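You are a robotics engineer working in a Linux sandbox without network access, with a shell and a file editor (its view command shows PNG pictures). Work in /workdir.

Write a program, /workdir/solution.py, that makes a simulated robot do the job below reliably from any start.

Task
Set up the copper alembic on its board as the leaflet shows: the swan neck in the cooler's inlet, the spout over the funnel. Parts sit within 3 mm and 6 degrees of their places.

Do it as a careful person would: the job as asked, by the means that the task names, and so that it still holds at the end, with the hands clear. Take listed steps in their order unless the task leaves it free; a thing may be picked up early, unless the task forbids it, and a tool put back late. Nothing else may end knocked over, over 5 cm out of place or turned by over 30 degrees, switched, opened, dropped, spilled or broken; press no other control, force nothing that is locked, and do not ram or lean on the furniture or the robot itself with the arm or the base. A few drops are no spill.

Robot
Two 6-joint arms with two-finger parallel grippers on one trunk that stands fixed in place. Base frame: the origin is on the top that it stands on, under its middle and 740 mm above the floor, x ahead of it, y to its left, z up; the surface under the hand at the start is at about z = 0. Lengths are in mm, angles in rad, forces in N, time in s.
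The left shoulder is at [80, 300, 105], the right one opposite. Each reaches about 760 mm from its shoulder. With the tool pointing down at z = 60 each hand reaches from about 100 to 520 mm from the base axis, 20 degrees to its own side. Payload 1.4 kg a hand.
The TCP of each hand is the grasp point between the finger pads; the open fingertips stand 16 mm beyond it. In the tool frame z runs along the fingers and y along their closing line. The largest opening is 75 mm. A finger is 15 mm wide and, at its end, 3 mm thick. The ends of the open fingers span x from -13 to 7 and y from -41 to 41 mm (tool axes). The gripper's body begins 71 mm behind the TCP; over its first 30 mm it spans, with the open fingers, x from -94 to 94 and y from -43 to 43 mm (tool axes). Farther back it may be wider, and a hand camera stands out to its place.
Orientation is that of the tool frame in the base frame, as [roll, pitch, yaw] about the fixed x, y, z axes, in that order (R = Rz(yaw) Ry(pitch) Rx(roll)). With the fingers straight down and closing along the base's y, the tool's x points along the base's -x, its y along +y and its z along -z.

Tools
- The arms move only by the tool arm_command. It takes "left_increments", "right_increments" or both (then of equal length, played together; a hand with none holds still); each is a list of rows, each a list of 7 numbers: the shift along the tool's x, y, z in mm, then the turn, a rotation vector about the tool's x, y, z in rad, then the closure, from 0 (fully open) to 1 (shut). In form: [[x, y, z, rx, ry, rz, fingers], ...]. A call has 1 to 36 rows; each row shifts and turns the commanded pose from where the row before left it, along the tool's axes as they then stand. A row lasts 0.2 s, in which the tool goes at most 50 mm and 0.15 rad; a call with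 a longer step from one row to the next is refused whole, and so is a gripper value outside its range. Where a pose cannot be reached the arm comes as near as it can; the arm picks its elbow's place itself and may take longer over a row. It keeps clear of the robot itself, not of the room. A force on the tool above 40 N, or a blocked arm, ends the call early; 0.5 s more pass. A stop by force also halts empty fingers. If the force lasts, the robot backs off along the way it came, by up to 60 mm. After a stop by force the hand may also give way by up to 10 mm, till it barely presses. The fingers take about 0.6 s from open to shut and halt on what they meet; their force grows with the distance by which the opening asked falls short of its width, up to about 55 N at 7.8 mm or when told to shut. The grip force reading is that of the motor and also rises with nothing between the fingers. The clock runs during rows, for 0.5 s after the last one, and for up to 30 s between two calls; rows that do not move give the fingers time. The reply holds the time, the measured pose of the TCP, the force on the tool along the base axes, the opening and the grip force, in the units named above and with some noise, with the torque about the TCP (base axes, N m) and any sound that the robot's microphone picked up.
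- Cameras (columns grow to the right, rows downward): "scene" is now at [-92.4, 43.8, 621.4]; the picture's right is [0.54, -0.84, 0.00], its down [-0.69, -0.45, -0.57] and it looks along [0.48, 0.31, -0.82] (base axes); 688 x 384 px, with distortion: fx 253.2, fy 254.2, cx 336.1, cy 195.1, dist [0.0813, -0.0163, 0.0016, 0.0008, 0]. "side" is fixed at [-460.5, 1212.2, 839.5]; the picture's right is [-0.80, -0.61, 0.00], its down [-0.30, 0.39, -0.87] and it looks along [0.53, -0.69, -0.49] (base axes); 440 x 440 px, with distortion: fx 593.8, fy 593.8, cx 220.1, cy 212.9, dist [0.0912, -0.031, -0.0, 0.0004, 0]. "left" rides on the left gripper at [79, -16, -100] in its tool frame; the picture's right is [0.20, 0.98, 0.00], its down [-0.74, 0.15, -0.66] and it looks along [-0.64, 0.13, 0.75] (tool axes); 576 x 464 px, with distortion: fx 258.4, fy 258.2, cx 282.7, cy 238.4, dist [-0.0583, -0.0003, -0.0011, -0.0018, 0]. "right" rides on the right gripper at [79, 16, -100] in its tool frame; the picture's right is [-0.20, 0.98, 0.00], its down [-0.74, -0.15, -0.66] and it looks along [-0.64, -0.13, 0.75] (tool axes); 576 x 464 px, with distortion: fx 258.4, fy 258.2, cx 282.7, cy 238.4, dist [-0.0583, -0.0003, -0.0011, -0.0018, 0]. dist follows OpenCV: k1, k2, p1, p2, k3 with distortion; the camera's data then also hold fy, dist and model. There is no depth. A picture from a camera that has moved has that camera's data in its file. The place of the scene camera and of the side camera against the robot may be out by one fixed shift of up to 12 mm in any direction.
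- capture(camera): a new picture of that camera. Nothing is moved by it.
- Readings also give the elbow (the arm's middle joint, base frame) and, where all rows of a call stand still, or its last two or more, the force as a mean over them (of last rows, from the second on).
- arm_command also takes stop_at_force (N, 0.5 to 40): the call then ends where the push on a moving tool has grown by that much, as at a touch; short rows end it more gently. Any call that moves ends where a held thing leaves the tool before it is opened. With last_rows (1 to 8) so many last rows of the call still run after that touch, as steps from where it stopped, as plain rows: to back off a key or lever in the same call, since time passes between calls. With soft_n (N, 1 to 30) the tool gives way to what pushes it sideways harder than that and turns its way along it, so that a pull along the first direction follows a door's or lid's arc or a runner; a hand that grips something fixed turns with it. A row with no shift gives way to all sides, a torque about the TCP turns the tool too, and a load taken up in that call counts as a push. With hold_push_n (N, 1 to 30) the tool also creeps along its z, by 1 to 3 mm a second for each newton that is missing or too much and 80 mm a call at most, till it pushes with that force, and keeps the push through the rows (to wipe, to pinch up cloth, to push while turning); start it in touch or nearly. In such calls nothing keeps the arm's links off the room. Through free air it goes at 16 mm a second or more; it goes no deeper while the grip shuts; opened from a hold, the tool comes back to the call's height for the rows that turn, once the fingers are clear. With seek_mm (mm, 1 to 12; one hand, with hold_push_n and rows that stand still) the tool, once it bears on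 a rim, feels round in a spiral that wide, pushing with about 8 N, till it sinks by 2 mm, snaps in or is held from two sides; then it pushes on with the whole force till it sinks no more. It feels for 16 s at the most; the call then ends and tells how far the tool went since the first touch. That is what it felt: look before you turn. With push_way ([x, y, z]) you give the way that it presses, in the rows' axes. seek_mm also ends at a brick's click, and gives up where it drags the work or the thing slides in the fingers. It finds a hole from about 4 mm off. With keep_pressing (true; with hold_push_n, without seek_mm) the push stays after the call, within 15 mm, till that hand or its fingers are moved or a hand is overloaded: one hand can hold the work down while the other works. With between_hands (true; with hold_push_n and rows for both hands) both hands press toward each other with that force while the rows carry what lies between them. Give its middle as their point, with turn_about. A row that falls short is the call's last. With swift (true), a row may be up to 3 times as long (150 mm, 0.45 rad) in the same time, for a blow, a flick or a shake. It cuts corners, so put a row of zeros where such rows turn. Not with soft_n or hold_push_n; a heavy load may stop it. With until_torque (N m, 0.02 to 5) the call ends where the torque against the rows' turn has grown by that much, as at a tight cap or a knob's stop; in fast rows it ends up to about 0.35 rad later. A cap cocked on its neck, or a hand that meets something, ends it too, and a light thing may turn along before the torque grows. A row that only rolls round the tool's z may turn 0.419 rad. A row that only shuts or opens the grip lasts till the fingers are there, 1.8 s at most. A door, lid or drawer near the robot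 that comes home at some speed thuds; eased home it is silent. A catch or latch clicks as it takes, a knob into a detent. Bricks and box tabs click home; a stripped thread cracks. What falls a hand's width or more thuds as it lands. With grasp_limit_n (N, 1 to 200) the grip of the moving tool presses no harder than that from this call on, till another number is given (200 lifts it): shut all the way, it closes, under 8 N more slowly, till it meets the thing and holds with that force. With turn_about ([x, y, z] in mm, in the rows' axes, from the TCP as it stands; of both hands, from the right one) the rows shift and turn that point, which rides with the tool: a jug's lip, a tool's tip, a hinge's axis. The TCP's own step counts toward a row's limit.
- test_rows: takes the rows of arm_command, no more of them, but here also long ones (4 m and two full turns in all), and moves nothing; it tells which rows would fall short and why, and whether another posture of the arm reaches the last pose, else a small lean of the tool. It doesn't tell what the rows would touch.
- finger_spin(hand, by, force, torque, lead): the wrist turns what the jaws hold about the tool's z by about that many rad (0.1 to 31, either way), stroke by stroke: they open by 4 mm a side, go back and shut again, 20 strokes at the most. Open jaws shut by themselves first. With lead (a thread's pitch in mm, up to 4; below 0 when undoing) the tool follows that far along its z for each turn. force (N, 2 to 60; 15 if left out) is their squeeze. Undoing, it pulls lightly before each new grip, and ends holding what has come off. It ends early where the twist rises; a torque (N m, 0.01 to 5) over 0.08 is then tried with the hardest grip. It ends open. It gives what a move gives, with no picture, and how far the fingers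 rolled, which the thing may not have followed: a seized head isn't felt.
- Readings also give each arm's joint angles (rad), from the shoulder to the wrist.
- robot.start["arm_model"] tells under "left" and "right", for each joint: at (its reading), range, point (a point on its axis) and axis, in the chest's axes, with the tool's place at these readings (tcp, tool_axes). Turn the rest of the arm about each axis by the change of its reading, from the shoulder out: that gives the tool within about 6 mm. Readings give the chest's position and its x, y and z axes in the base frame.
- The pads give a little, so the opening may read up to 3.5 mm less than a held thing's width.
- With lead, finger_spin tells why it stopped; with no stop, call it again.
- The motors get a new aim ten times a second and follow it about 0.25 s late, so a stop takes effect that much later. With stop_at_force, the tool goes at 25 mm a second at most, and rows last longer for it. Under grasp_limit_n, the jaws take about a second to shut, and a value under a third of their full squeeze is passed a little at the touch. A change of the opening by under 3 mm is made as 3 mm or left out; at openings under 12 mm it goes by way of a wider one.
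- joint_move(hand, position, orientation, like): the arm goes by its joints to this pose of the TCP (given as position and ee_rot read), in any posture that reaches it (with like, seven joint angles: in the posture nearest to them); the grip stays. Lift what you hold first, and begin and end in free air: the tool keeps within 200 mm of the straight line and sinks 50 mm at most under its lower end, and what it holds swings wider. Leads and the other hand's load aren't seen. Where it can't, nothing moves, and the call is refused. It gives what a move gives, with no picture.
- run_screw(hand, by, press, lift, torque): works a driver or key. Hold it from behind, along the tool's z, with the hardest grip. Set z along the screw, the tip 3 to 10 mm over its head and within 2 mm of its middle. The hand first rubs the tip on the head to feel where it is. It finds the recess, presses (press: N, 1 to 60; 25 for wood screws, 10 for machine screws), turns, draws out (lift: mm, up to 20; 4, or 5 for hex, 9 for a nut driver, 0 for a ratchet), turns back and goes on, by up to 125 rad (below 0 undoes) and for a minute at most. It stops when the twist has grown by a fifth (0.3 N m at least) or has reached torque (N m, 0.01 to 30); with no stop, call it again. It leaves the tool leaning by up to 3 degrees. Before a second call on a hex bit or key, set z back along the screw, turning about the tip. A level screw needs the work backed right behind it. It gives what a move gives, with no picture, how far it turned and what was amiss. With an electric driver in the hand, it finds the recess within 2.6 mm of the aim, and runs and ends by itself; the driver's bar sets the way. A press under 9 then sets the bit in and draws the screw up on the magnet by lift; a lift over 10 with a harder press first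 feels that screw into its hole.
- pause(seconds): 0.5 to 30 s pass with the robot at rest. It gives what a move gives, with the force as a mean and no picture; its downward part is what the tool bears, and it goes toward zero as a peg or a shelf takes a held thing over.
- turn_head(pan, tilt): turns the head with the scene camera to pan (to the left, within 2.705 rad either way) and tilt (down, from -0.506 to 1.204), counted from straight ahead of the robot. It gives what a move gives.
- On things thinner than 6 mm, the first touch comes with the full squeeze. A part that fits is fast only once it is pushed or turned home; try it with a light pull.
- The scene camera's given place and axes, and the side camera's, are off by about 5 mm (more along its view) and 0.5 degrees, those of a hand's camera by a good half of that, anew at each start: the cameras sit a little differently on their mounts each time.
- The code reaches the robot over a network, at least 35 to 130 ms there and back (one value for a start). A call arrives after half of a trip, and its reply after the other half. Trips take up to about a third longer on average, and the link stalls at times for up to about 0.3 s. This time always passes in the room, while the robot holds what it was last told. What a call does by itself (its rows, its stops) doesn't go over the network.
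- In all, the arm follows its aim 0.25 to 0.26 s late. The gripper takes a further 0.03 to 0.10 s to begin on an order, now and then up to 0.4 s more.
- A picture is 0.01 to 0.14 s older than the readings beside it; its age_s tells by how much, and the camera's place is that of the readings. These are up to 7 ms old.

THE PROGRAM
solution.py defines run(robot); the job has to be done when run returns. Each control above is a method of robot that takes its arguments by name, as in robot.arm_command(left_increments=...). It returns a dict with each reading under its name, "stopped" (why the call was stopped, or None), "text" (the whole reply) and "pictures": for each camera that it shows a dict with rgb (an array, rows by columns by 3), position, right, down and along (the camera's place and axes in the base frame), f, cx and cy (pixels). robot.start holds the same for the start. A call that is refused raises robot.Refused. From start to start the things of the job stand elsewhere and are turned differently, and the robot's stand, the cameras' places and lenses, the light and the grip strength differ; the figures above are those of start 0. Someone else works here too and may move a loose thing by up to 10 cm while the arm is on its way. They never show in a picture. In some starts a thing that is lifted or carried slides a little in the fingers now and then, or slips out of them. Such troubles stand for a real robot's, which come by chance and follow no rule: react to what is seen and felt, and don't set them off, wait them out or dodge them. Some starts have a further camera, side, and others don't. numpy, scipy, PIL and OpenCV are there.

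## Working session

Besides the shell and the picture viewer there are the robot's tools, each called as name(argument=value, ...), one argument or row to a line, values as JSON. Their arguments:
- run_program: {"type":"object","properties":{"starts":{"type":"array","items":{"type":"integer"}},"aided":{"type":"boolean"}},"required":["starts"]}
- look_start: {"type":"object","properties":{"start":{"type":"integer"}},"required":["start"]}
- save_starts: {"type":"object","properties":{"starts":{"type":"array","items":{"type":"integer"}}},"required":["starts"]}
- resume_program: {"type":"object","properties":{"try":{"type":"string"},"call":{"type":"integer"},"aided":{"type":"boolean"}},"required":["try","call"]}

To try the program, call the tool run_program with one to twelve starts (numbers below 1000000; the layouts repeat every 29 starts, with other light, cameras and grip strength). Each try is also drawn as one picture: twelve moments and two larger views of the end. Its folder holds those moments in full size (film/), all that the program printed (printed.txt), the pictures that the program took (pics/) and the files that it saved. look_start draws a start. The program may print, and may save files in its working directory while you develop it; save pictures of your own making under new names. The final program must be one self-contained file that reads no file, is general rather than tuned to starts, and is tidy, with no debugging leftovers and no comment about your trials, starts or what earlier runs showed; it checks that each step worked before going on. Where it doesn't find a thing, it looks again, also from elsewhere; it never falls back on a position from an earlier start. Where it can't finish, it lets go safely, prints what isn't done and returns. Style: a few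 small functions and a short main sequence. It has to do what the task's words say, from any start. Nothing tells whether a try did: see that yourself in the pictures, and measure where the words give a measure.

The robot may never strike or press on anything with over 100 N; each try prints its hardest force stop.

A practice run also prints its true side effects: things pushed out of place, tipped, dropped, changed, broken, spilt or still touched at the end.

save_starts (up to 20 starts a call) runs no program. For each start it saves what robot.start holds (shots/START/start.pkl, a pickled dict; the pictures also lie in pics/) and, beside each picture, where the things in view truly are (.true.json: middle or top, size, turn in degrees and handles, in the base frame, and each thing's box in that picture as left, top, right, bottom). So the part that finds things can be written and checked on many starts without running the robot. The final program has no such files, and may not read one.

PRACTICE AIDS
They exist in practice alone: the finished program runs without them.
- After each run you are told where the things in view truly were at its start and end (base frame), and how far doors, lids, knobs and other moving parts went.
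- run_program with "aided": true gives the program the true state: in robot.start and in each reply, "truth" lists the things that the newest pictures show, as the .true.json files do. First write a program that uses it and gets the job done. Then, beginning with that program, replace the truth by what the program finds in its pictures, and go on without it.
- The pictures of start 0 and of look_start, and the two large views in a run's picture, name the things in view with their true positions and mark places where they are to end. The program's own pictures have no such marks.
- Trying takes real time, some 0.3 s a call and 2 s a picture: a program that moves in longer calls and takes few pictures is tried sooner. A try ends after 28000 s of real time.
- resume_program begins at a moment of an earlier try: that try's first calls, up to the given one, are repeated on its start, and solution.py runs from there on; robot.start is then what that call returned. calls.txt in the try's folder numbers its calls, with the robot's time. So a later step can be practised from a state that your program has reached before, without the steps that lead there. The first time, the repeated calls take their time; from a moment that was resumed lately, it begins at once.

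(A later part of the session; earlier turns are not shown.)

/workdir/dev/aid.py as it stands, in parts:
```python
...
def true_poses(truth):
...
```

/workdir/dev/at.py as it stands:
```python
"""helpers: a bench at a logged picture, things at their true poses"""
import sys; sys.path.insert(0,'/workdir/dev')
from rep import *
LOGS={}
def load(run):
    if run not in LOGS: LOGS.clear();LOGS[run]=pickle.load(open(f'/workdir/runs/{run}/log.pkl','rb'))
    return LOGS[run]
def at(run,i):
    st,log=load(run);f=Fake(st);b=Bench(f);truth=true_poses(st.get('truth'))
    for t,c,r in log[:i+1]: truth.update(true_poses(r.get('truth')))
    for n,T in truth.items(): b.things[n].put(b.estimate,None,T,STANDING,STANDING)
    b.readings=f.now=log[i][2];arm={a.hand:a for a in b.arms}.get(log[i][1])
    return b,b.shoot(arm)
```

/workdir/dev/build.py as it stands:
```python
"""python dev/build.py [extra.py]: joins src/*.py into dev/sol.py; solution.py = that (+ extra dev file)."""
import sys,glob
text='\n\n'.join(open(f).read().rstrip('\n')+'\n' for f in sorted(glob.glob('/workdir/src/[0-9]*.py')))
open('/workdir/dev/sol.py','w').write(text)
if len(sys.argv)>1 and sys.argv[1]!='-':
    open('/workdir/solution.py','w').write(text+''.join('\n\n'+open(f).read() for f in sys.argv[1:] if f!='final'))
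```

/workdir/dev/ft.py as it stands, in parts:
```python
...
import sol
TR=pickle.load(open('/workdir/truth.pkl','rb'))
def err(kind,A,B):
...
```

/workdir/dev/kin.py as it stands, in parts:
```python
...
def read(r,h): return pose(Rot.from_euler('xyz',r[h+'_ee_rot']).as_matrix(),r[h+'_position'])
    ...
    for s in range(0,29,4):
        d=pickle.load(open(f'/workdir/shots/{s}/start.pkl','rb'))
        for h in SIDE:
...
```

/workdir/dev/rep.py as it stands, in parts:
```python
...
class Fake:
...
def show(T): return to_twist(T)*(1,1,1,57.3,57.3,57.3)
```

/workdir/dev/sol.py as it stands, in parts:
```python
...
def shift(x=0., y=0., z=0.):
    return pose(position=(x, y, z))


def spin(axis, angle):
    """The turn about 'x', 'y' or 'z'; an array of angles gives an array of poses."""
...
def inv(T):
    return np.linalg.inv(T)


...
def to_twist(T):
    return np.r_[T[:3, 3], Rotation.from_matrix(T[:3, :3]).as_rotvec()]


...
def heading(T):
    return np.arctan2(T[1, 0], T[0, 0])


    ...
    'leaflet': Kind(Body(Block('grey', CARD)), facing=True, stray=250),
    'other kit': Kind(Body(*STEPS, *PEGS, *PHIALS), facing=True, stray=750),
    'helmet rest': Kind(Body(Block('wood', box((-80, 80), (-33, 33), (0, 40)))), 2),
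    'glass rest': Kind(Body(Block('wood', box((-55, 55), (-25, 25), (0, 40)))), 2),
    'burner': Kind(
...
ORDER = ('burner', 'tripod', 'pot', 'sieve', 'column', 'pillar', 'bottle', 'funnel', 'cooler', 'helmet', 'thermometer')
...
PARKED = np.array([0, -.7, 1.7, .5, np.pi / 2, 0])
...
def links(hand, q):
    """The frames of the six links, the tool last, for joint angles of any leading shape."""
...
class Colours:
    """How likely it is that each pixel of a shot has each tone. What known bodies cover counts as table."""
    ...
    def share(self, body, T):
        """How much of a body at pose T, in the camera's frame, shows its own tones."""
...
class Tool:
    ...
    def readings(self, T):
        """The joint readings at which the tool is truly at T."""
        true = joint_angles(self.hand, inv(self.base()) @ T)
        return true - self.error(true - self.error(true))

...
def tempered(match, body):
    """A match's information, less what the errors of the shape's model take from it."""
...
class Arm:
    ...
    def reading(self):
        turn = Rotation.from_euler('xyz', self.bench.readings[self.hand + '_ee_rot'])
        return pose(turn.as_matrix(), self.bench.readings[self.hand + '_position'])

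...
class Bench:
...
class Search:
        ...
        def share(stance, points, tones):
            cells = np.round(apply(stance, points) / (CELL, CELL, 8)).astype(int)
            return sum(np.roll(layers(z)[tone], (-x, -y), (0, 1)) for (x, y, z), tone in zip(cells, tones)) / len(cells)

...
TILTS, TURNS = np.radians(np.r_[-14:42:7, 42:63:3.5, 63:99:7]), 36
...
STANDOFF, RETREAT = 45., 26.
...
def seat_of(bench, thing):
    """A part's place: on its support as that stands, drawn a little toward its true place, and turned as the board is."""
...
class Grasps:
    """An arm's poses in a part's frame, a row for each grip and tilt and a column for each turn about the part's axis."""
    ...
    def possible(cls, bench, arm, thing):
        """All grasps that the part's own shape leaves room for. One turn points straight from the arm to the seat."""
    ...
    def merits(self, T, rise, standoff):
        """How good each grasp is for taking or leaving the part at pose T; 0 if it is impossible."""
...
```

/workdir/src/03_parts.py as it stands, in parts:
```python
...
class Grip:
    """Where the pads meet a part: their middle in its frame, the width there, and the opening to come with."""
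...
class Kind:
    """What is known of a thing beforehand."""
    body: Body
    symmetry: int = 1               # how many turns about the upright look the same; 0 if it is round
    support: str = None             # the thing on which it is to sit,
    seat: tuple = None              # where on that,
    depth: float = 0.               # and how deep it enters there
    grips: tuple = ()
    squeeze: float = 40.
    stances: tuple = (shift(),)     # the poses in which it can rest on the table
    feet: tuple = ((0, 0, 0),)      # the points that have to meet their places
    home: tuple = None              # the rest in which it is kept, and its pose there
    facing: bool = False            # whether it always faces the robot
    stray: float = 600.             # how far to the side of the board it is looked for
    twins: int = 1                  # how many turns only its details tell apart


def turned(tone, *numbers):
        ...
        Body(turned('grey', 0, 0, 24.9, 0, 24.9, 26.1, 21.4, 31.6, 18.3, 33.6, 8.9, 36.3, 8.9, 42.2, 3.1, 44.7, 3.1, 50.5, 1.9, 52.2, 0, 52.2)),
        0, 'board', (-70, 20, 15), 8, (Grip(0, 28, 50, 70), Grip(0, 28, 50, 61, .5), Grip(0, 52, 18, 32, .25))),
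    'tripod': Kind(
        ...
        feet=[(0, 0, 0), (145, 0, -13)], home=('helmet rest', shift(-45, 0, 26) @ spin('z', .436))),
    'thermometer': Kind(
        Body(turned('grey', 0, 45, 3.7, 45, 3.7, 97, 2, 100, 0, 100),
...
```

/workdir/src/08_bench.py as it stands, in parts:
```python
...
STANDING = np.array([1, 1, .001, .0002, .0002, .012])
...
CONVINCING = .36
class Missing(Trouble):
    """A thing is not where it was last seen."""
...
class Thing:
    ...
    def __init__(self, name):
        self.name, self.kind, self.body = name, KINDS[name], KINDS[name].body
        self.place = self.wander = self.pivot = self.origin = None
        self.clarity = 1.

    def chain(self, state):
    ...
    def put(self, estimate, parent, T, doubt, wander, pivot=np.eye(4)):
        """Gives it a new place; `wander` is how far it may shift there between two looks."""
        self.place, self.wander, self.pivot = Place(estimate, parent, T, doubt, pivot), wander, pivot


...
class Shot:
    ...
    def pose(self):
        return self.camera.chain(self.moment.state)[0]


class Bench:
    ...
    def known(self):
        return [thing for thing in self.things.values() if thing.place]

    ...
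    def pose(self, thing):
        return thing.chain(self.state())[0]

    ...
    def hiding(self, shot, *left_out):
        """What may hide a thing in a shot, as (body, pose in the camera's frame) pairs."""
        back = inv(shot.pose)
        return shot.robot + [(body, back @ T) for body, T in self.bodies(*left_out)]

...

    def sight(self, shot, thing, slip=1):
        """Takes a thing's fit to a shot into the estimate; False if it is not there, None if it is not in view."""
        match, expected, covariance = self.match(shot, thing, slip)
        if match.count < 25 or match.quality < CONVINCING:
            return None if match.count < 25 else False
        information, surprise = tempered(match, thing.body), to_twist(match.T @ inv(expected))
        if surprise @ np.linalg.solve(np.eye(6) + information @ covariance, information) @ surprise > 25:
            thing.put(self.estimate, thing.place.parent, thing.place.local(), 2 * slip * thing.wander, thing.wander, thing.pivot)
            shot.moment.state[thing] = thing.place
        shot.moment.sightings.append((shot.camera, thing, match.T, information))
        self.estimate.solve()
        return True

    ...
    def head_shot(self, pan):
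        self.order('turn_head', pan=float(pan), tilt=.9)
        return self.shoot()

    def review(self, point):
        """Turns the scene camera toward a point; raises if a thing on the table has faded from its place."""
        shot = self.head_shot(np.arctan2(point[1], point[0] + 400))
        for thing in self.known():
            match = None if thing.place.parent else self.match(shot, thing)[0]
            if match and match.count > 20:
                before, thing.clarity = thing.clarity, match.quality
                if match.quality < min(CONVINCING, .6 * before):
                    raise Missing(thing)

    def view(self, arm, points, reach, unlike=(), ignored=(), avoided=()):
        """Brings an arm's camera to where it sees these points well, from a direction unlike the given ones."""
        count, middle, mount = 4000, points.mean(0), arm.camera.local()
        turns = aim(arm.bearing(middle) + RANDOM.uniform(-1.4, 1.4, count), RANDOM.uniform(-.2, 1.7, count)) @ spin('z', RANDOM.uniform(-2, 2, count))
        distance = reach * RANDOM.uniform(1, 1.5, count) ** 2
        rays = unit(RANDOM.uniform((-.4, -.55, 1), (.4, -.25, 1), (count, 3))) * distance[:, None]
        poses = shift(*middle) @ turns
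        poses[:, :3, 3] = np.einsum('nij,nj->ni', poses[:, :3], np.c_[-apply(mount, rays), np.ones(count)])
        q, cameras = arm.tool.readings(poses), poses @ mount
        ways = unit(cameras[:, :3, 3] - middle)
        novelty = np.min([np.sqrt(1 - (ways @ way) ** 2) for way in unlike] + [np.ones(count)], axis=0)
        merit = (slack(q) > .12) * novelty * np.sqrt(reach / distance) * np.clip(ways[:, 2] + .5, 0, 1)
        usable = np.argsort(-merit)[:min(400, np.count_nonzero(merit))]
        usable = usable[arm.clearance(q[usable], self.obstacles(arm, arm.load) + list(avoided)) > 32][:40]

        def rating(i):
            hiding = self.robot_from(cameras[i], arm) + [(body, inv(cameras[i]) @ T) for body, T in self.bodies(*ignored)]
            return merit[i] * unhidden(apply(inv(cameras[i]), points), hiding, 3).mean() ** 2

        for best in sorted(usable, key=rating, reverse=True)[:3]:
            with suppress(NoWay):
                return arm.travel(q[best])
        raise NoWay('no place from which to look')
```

```bash
cd /workdir && python - <<'EOF'
def sub(path, old, new, count=1):
    s=open(path).read(); assert s.count(old)>=1, (path, old); open(path,'w').write(s.replace(old,new,count))
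sub('src/03_parts.py','''    twins: int = 1                  # how many turns only its details tell apart
''','''    twins: int = 1                  # how many turns only its details tell apart
    mirrors: bool = False           # whether it mirrors the table, so that its edges are faint
''')
sub('src/03_parts.py','Grip(0, 52, 18, 32, .25))),','Grip(0, 52, 18, 32, .25)), mirrors=True),')
sub('src/08_bench.py','        self.clarity = 1.\n','        self.alarms = 0\n')
sub('src/08_bench.py','''    def sight(self, shot, thing, slip=1):''','''    def bears_out(self, shot, thing, match):
        """Whether a fit shows that the thing is there; for a thing with faint edges its colour counts too."""
        return match.quality > CONVINCING or (thing.kind.mirrors and match.quality > .15
                                              and Colours(shot, self.hiding(shot, thing)).share(thing.body, match.T) > .55)

    def sight(self, shot, thing, slip=1):''')
sub('src/08_bench.py','''        if match.count < 25 or match.quality < CONVINCING:
            return None if match.count < 25 else False
        information, surprise = tempered(match, thing.body), to_twist(match.T @ inv(expected))
''','''        if match.count < 25 or not self.bears_out(shot, thing, match):
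            return None if match.count < 25 else False
        information = tempered(match, thing.body) / (1 if match.quality > CONVINCING else 16)
        surprise = to_twist(match.T @ inv(expected))
''')
s=open('src/08_bench.py').read()
a=s.index('    def review(');b=s.index('    def view(')
s=s[:a]+'''    def review(self, point):
        """Turns the scene camera toward a point; raises if a loose thing on the table is not at its place."""
        shot = self.head_shot(np.arctan2(point[1], point[0] + 400))
        for thing in self.known():
            if not (thing.place.parent or thing.kind.facing or thing.alarms > 1):
                match = self.match(shot, thing)[0]
                if match.count > 22 and not self.bears_out(shot, thing, match):
                    thing.alarms += 1
                    raise Missing(thing)

'''+s[b:]
open('src/08_bench.py','w').write(s)
EOF
python dev/build.py; cat > /tmp/rv2.py <<'EOF'
import sys; sys.path.insert(0,'/workdir/dev')
from at import *
for run in sys.argv[1:]:
    st,log=load(run);out=[];tot=0
    for i,(tag,cam,r) in enumerate(log):
        if cam!='scene' or not tag.startswith('take'): continue
        b,s=at(run,i)
        for t in b.known():
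            if t.kind.facing or t.name in('pillar','funnel','thermometer') or b.pose(t)[2,3]>5: continue
            t.put(b.estimate,None,b.pose(t),STANDING*.5,STANDING)
            m=b.match(s,t)[0];tot+=m.count>22
            if m.count>22 and m.quality<.45: out.append(f'{i}:{t.name} {m.count:.0f}/{m.quality:.2f}')
        if i>140: break
    print(run,tot,out)
EOF
export OMP_NUM_THREADS=1 OPENBLAS_NUM_THREADS=1; (python /tmp/rv2.py 018_start63 018_start61  > /tmp/o1 2>&1 &  python /tmp/rv2.py 018_start58 > /tmp/o2 2>&1; wait); cat /tmp/o1 /tmp/o2
```

```text
018_start63 90 ['15:burner 55/0.34', '23:burner 55/0.32', '31:burner 54/0.34', '38:burner 54/0.34', '46:burner 54/0.34', '53:burner 55/0.34', '61:burner 54/0.31', '69:burner 55/0.32', '77:burner 54/0.33', '85:burner 55/0.32']
018_start61 55 ['25:burner 48/0.39']
018_start58 55 []
```

```bash
cd /workdir && cat > dev/lay.py <<'EOF'
import sys; sys.path.insert(0,'/workdir/dev')
from rep import *
tr=pickle.load(open('/workdir/truth.pkl','rb'))
def layout(s,upto=None):
    st=pickle.load(open(f'/workdir/shots/{s}/start.pkl','rb'));b=Bench(Fake(st))
    for a in b.arms:
        T=links(a.hand,PARKED)[5];b.readings[a.hand+'_position']=T[:3,3];b.readings[a.hand+'_ee_rot']=Rotation.from_matrix(T[:3,:3]).as_euler('xyz')
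    P=true_poses([d[s] for d in tr.values() if s in d]);y=P['board'][1,3]
    P.setdefault('leaflet',shift(590,y+20));P.setdefault('other kit',shift(430,round((y+500)/50)*50+15))
    d=P['thermometer'][:3,3]-P['funnel'][:3,3];P.setdefault('glass rest',shift(*(P['funnel'][:2,3]+d[:2]/2))@spin('z',np.arctan2(d[1],d[0])))
    P.setdefault('helmet rest',shift(*P['pillar'][:2,3])@spin('z',heading(P['pillar']))@shift(-55))
    for n,T in P.items(): b.things[n].put(b.estimate,None,T,STANDING,STANDING)
    for n in ORDER[:ORDER.index(upto)] if upto else (): t=b.things[n];t.put(b.estimate,None,seat_of(b,t),STANDING,STANDING)
    return b
EOF
python - <<'EOF'
import sys; sys.path.insert(0,'/workdir/dev')
from lay import *
for s,n in ((17,'column'),(8,'thermometer'),(24,'thermometer'),(8,'helmet'),(24,'helmet')):
    b=layout(s,n);t=b.things[n];print(s,n,'at',show(b.pose(t))[[0,1,5]],'seat',seat_of(b,t)[:3,3],'board',show(b.pose(b.things['board']))[[0,1,5]],'kit',b.pose(b.things['other kit'])[:2,3])
    for a in b.arms:
        g=Grasps.possible(b,a,t);h=g.merits(b.pose(t),t.kind.depth+14,STANDOFF);e=g.merits(seat_of(b,t),t.kind.depth+7,RETREAT)
        for name,m in (('take',h),('seat',e)):
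            print('  ',a.hand,name,[f'{g.grips[i].z:.0f}/{np.degrees(TILTS[i%len(TILTS)]):.0f}:{m[i].max():.2f}' for i in range(len(m)) if m[i].max()>0])
EOF
```

```text
17 column at [ 539.    267.   -167.01] seat [397.31 114.95 166.  ] board [381.    44.   -87.01] kit [430. 465.]
   left take []
   left seat ['50/28:0.89', '50/35:0.92', '50/42:0.87', '50/46:0.84', '50/49:0.82', '50/53:0.79', '50/56:0.77', '50/60:0.75', '50/63:0.72', '50/70:0.68', '50/77:0.64', '50/84:0.60', '50/91:0.57', '50/98:0.49']
   right take []
   right seat ['50/42:0.87', '50/46:0.84', '50/49:0.82', '50/53:0.79', '50/56:0.77', '50/60:0.75', '50/63:0.72', '50/70:0.68', '50/77:0.64', '50/84:0.60', '50/91:0.57', '50/98:0.53']
8 thermometer at [ 231.   -590.    -78.01] seat [ 193. -317.  248.] board [ 263. -337.    0.] kit [430. 165.]
   left take []
   left seat ['51/77:0.50', '51/84:0.48', '51/91:0.45', '51/98:0.43', '68/84:0.60', '68/91:0.57', '68/98:0.53']
   right take ['51/-14:0.40', '51/-7:0.37', '51/0:0.36', '51/7:0.44', '51/14:0.44', '51/21:0.43', '51/28:0.42', '51/35:0.38', '51/42:0.36', '51/46:0.35', '51/49:0.34', '51/53:0.34', '51/56:0.34', '51/60:0.33', '51/63:0.31', '68/-14:0.68', '68/-7:0.58', '68/0:0.51', '68/7:0.81', '68/14:0.89', '68/21:0.94', '68/28:0.95', '68/35:0.89', '68/42:0.83', '68/46:0.81', '68/49:0.79', '68/53:0.76', '68/56:0.74', '68/60:0.73', '68/63:0.71', '68/70:0.47']
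   right seat []
24 thermometer at [ 138.   -564.   -107.01] seat [ 206.73 -310.2   248.  ] board [ 279. -319.    9.] kit [430. 215.]
   left take []
   left seat ['51/77:0.50', '51/84:0.48', '51/91:0.45', '51/98:0.43', '68/84:0.60', '68/91:0.57', '68/98:0.53']
   right take ['51/-14:0.41', '51/-7:0.38', '51/0:0.42', '51/7:0.44', '51/14:0.44', '51/21:0.43', '51/28:0.42', '51/35:0.39', '51/42:0.36', '51/46:0.35', '51/49:0.34', '51/53:0.34', '51/56:0.31', '51/60:0.29', '51/63:0.29', '68/-14:0.70', '68/-7:0.61', '68/0:0.65', '68/7:0.84', '68/14:0.89', '68/21:0.94', '68/28:0.95', '68/35:0.89', '68/42:0.83', '68/46:0.80', '68/49:0.78', '68/53:0.74', '68/56:0.69', '68/60:0.66', '68/63:0.62', '68/70:0.44']
   right seat []
8 helmet at [ 454.2  -543.12  -58.  ] seat [ 193. -317.  214.] board [ 263. -337.    0.] kit [430. 165.]
   left take []
   left seat ['33/70:0.45', '33/77:0.44', '33/84:0.42', '33/91:0.38', '33/98:0.34', '70/70:0.68', '70/77:0.64', '70/84:0.60', '70/91:0.57', '70/98:0.53']
   right take ['33/42:0.36', '33/46:0.35', '33/49:0.35', '33/53:0.34', '33/56:0.34', '33/60:0.34', '33/63:0.34', '70/42:0.59', '70/46:0.66', '70/49:0.70', '70/53:0.72', '70/56:0.73', '70/60:0.73', '70/63:0.71', '70/70:0.66', '70/77:0.54']
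   right seat ['33/42:0.23']
24 helmet at [ 463.9  -603.   -179.77] seat [ 206.73 -310.2   214.  ] board [ 279. -319.    9.] kit [430. 215.]
   left take []
   left seat ['33/70:0.45', '33/77:0.43', '33/84:0.41', '33/91:0.37', '33/98:0.33', '70/70:0.68', '70/77:0.64', '70/84:0.60', '70/91:0.57', '70/98:0.53']
   right take ['33/42:0.37', '33/46:0.33', '70/42:0.44', '70/46:0.53', '70/49:0.60', '70/53:0.64', '70/56:0.66', '70/60:0.66', '70/63:0.63', '70/70:0.56', '70/77:0.18']
   right seat ['33/42:0.32', '33/46:0.24', '33/49:0.19', '70/46:0.32']
```

```bash
cd /workdir && python dev/build.py dev/watch.py && python - <<'EOF'
import pickle
st,log=pickle.load(open('/workdir/runs/011_start17/log.pkl','rb'))
print({(x['name'],*map(round,x['centre']),x['yaw']) for t,c,r in log[:4] for x in r['truth'] if x['name'] in('leaflet','herb column','stepped side')})
EOF
```

```text
{('herb column', 539, 267, 31, -167.0), ('leaflet', 589, -30, 133, -90.0), ('stepped side', 430, 465, 92, 180.0)}
```

run_program(
  starts=[63,61,75,65],
  aided=true,
)

```text
start 63: the program ran to its end; ended at 964 s after 652 calls; force stops 0; side effects: none; picture: runs/019_start63/film.png
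truly, at the start (base frame, mm): still board middle [329.0, 95.0, 12.0], turned -90.0 degrees; spirit burner middle [155.0, 112.0, 26.0], turned -58.0 degrees; burner tripod middle [252.0, 312.0, 40.0], turned -82.0 degrees; copper pot middle [127.0, 495.0, 46.0], turned 14.0 degrees; herb sieve middle [338.0, 440.0, 21.0], turned 139.0 degrees; herb column middle [453.0, 435.0, 31.0], turned 91.0 degrees; cooler pillar middle [387.0, -216.0, 84.0], turned -110.0 degrees; receiver bottle middle [370.0, -297.0, 30.0], turned 157.0 degrees; small funnel middle [140.0, -95.0, 42.0], turned -85.0 degrees; coil cooler middle [147.0, 2.0, 50.0], turned -177.0 degrees; swan neck helmet middle [227.0, -317.0, 30.0], turned -114.0 degrees; still thermometer middle [146.0, -155.0, 58.0], turned -85.0 degrees; helmet rest middle [406.0, -165.0, 20.0], turned -110.0 degrees; leaflet middle [614.0, 90.0, 133.0], turned -91.0 degrees; stepped side middle [430.0, 615.0, 92.0], turned 180.0 degrees; stepped side middle [495.0, 615.0, 92.0], turned 180.0 degrees
truly, at the end (base frame, mm): still board middle [329.0, 95.0, 12.0], turned -90.0 degrees; spirit burner middle [349.0, 164.0, 41.0], turned -37.0 degrees; burner tripod middle [349.0, 165.0, 51.0], turned -90.0 degrees; copper pot middle [349.0, 165.0, 129.0], turned -85.0 degrees; herb sieve middle [349.0, 165.0, 180.0], turned 88.0 degrees; herb column middle [349.0, 165.0, 197.0], turned 61.0 degrees; cooler pillar middle [349.0, 20.0, 67.0], turned -74.0 degrees; receiver bottle middle [291.0, 21.0, 45.0], turned 133.0 degrees; small funnel middle [291.0, 20.0, 77.0], turned -30.0 degrees; coil cooler middle [332.0, 20.0, 163.0], turned -90.0 degrees; swan neck helmet middle [349.0, 105.0, 240.0], turned -90.0 degrees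; still thermometer middle [348.0, 165.0, 298.0], turned -19.0 degrees
pot: the pot is not seen
The alembic is set up.
calls 652 pics 180 717s

start 61: the program ran to its end; ended at 1087 s after 778 calls; force stops 0; side effects: none; picture: runs/019_start61/film.png
truly, at the start (base frame, mm): still board middle [309.0, -115.0, 12.0], turned -92.0 degrees; spirit burner middle [141.0, -157.0, 26.0], turned -40.0 degrees; burner tripod middle [286.0, 153.0, 40.0], turned 9.0 degrees; copper pot middle [152.0, 188.0, 46.0], turned -81.0 degrees; herb sieve middle [424.0, 148.0, 21.0], turned -97.0 degrees; herb column middle [607.0, 135.0, 31.0], turned 106.0 degrees; cooler pillar middle [380.0, -465.0, 84.0], turned -109.0 degrees; receiver bottle middle [132.0, -16.0, 30.0], turned 177.0 degrees; small funnel middle [254.0, -303.0, 42.0], turned -83.0 degrees; coil cooler middle [268.0, -464.0, 50.0], turned 175.0 degrees; swan neck helmet middle [533.0, -490.0, 30.0], turned -80.0 degrees; still thermometer middle [261.0, -363.0, 58.0], turned -83.0 degrees; helmet rest middle [398.0, -413.0, 20.0], turned -109.0 degrees; glass rest middle [258.0, -333.0, 20.0], turned -83.0 degrees; stepped side middle [430.0, 415.0, 92.0], turned 180.0 degrees; stepped side middle [495.0, 415.0, 92.0], turned 180.0 degrees
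truly, at the end (base frame, mm): still board middle [309.0, -115.0, 12.0], turned -92.0 degrees; spirit burner middle [330.0, -46.0, 41.0], turned -12.0 degrees; burner tripod middle [332.0, -45.0, 51.0], turned 28.0 degrees; copper pot middle [332.0, -46.0, 129.0], turned -116.0 degrees; herb sieve middle [332.0, -46.0, 180.0], turned -129.0 degrees; herb column middle [332.0, -46.0, 197.0], turned 103.0 degrees; cooler pillar middle [326.0, -190.0, 67.0], turned -62.0 degrees; receiver bottle middle [269.0, -189.0, 45.0], turned 117.0 degrees; small funnel middle [269.0, -189.0, 77.0], turned -30.0 degrees; coil cooler middle [311.0, -189.0, 163.0], turned -94.0 degrees; swan neck helmet middle [330.0, -106.0, 240.0], turned -92.0 degrees; still thermometer middle [332.0, -46.0, 298.0], turned 10.0 degrees; glass rest middle [257.0, -333.0, 20.0], turned -82.0 degrees; stepped side middle [430.0, 415.0, 92.0], turned 180.0 degrees
sieve: the sieve is not seen
The alembic is set up.
calls 778 pics 198 800s

start 75: the program ran to its end; ended at 1797 s after 778 calls; force stops 0; side effects: none; picture: runs/019_start75/film.png
truly, at the start (base frame, mm): still board middle [381.0, 44.0, 12.0], turned -87.0 degrees; spirit burner middle [148.0, 53.0, 26.0], turned -167.0 degrees; burner tripod middle [195.0, 204.0, 40.0], turned 93.0 degrees; copper pot middle [229.0, 356.0, 46.0], turned 177.0 degrees; herb sieve middle [409.0, 294.0, 21.0], turned 8.0 degrees; herb column middle [539.0, 267.0, 31.0], turned -167.0 degrees; cooler pillar middle [386.0, -349.0, 84.0], turned -82.0 degrees; receiver bottle middle [401.0, -422.0, 30.0], turned 140.0 degrees; small funnel middle [191.0, -244.0, 42.0], turned -80.0 degrees; coil cooler middle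 [283.0, -316.0, 50.0], turned 1.0 degrees; swan neck helmet middle [530.0, -381.0, 30.0], turned -81.0 degrees; still thermometer middle [201.0, -303.0, 58.0], turned -80.0 degrees; helmet rest middle [379.0, -294.0, 20.0], turned -82.0 degrees; stepped side middle [430.0, 465.0, 92.0], turned 180.0 degrees; stepped side middle [495.0, 465.0, 92.0], turned 180.0 degrees; essence phial middle [369.0, 465.0, 38.0], turned -90.0 degrees
truly, at the end (base frame, mm): still board middle [381.0, 44.0, 12.0], turned -87.0 degrees; spirit burner middle [398.0, 114.0, 41.0], turned 165.0 degrees; burner tripod middle [399.0, 116.0, 51.0], turned 153.0 degrees; copper pot middle [399.0, 116.0, 129.0], turned 108.0 degrees; herb sieve middle [503.0, 228.0, 19.0], turned 170.0 degrees; herb column middle [539.0, 267.0, 31.0], turned -167.0 degrees; cooler pillar middle [386.0, -349.0, 84.0], turned -82.0 degrees; receiver bottle middle [401.0, -422.0, 30.0], turned 140.0 degrees; small funnel middle [191.0, -244.0, 42.0], turned -80.0 degrees; coil cooler middle [283.0, -316.0, 50.0], turned 1.0 degrees; swan neck helmet middle [530.0, -381.0, 30.0], turned -81.0 degrees; still thermometer middle [201.0, -303.0, 58.0], turned -80.0 degrees; helmet rest middle [379.0, -294.0, 20.0], turned -82.0 degrees; glass rest middle [196.0, -274.0, 20.0], turned -80.0 degrees
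   [50 seek other kit] right hand out of reach, approached as far as the arm can: row 31 (row 31: the arm would meet the other arm; short by 11.0 mm and 0.017 rad)
tripod: no free way
   [141 put tripod] right hand out of reach, approached as far as the arm can: row 15 (row 15: the arm can't take that pose from this posture; short by 22.0 mm and 0.052 rad)
tripod: out of reach
tripod: the tripod does not go in
tripod: the tripod does not go in
   [459 put sieve] stopped in row 10 (left hand): the held thing left the tool; the commanded pose is now the measured one
sieve: stopped in row 10 (left hand): the held thing left the tool; the commanded pose is now the measured one
sieve: the sieve is not seen
sieve: the sieve is not seen
sieve: the sieve is not seen
sieve: the sieve is not seen
sieve: the sieve is not seen
sieve: the sieve is not seen
sieve: the sieve is not seen
sieve: the sieve is not seen
sieve: the sieve is not seen
Stopped: the sieve could not be seated.
Not in place: sieve, column, pillar, bottle, funnel, cooler, helmet, thermometer
calls 778 pics 250 1205s

start 65: the program ran to its end; ended at 1108 s after 832 calls; force stops 0; side effects: none; picture: runs/019_start65/film.png
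truly, at the start (base frame, mm): still board middle [345.0, 93.0, 12.0], turned 92.0 degrees; spirit burner middle [205.0, 392.0, 26.0], turned 79.0 degrees; burner tripod middle [360.0, 303.0, 40.0], turned -102.0 degrees; copper pot middle [330.0, 471.0, 46.0], turned -50.0 degrees; herb sieve middle [493.0, 455.0, 21.0], turned 175.0 degrees; herb column middle [200.0, 288.0, 31.0], turned 132.0 degrees; cooler pillar middle [416.0, -220.0, 84.0], turned -91.0 degrees; receiver bottle middle [142.0, -25.0, 30.0], turned -115.0 degrees; small funnel middle [142.0, -129.0, 42.0], turned -70.0 degrees; coil cooler middle [270.0, -265.0, 50.0], turned -110.0 degrees; swan neck helmet middle [443.0, -175.0, 52.0], turned -66.0 degrees; still thermometer middle [162.0, -185.0, 58.0], turned -70.0 degrees; helmet rest middle [417.0, -165.0, 20.0], turned -91.0 degrees; leaflet middle [591.0, 122.0, 133.0], turned -91.0 degrees; stepped side middle [430.0, 615.0, 92.0], turned 180.0 degrees; glass rest middle [152.0, -157.0, 20.0], turned -70.0 degrees
truly, at the end (base frame, mm): still board middle [345.0, 93.0, 12.0], turned 92.0 degrees; spirit burner middle [327.0, 23.0, 41.0], turned -30.0 degrees; burner tripod middle [327.0, 22.0, 51.0], turned -148.0 degrees; copper pot middle [327.0, 22.0, 129.0], turned -127.0 degrees; herb sieve middle [327.0, 22.0, 180.0], turned 57.0 degrees; herb column middle [327.0, 24.0, 197.0], turned 97.0 degrees; cooler pillar middle [322.0, 167.0, 67.0], turned -40.0 degrees; receiver bottle middle [378.0, 169.0, 45.0], turned -54.0 degrees; small funnel middle [379.0, 169.0, 77.0], turned -9.0 degrees; coil cooler middle [338.0, 167.0, 163.0], turned 92.0 degrees; swan neck helmet middle [325.0, 83.0, 240.0], turned 92.0 degrees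; still thermometer middle [327.0, 23.0, 298.0], turned -37.0 degrees
The alembic is set up.
calls 832 pics 196 832s
```

```bash
cd /workdir; wc -l src/*.py; ls runs | tail -20
```

```text
   94 src/01_math.py
  196 src/02_shapes.py
   96 src/03_parts.py
  116 src/04_kin.py
  170 src/05_picture.py
   48 src/05b_colour.py
  132 src/06_fit.py
  171 src/07_arm.py
  185 src/08_bench.py
  135 src/09_find.py
  107 src/10_plan.py
  122 src/11_handle.py
  132 src/12_task.py
 1704 total
014_start19
015_start0
015_start19
015_start5
016_start19
017_start31
017_start37
017_start40
017_start43
017_start44
017_start52
017_start54
017_start57
018_start58
018_start61
018_start63
019_start61
019_start63
019_start65
019_start75
```

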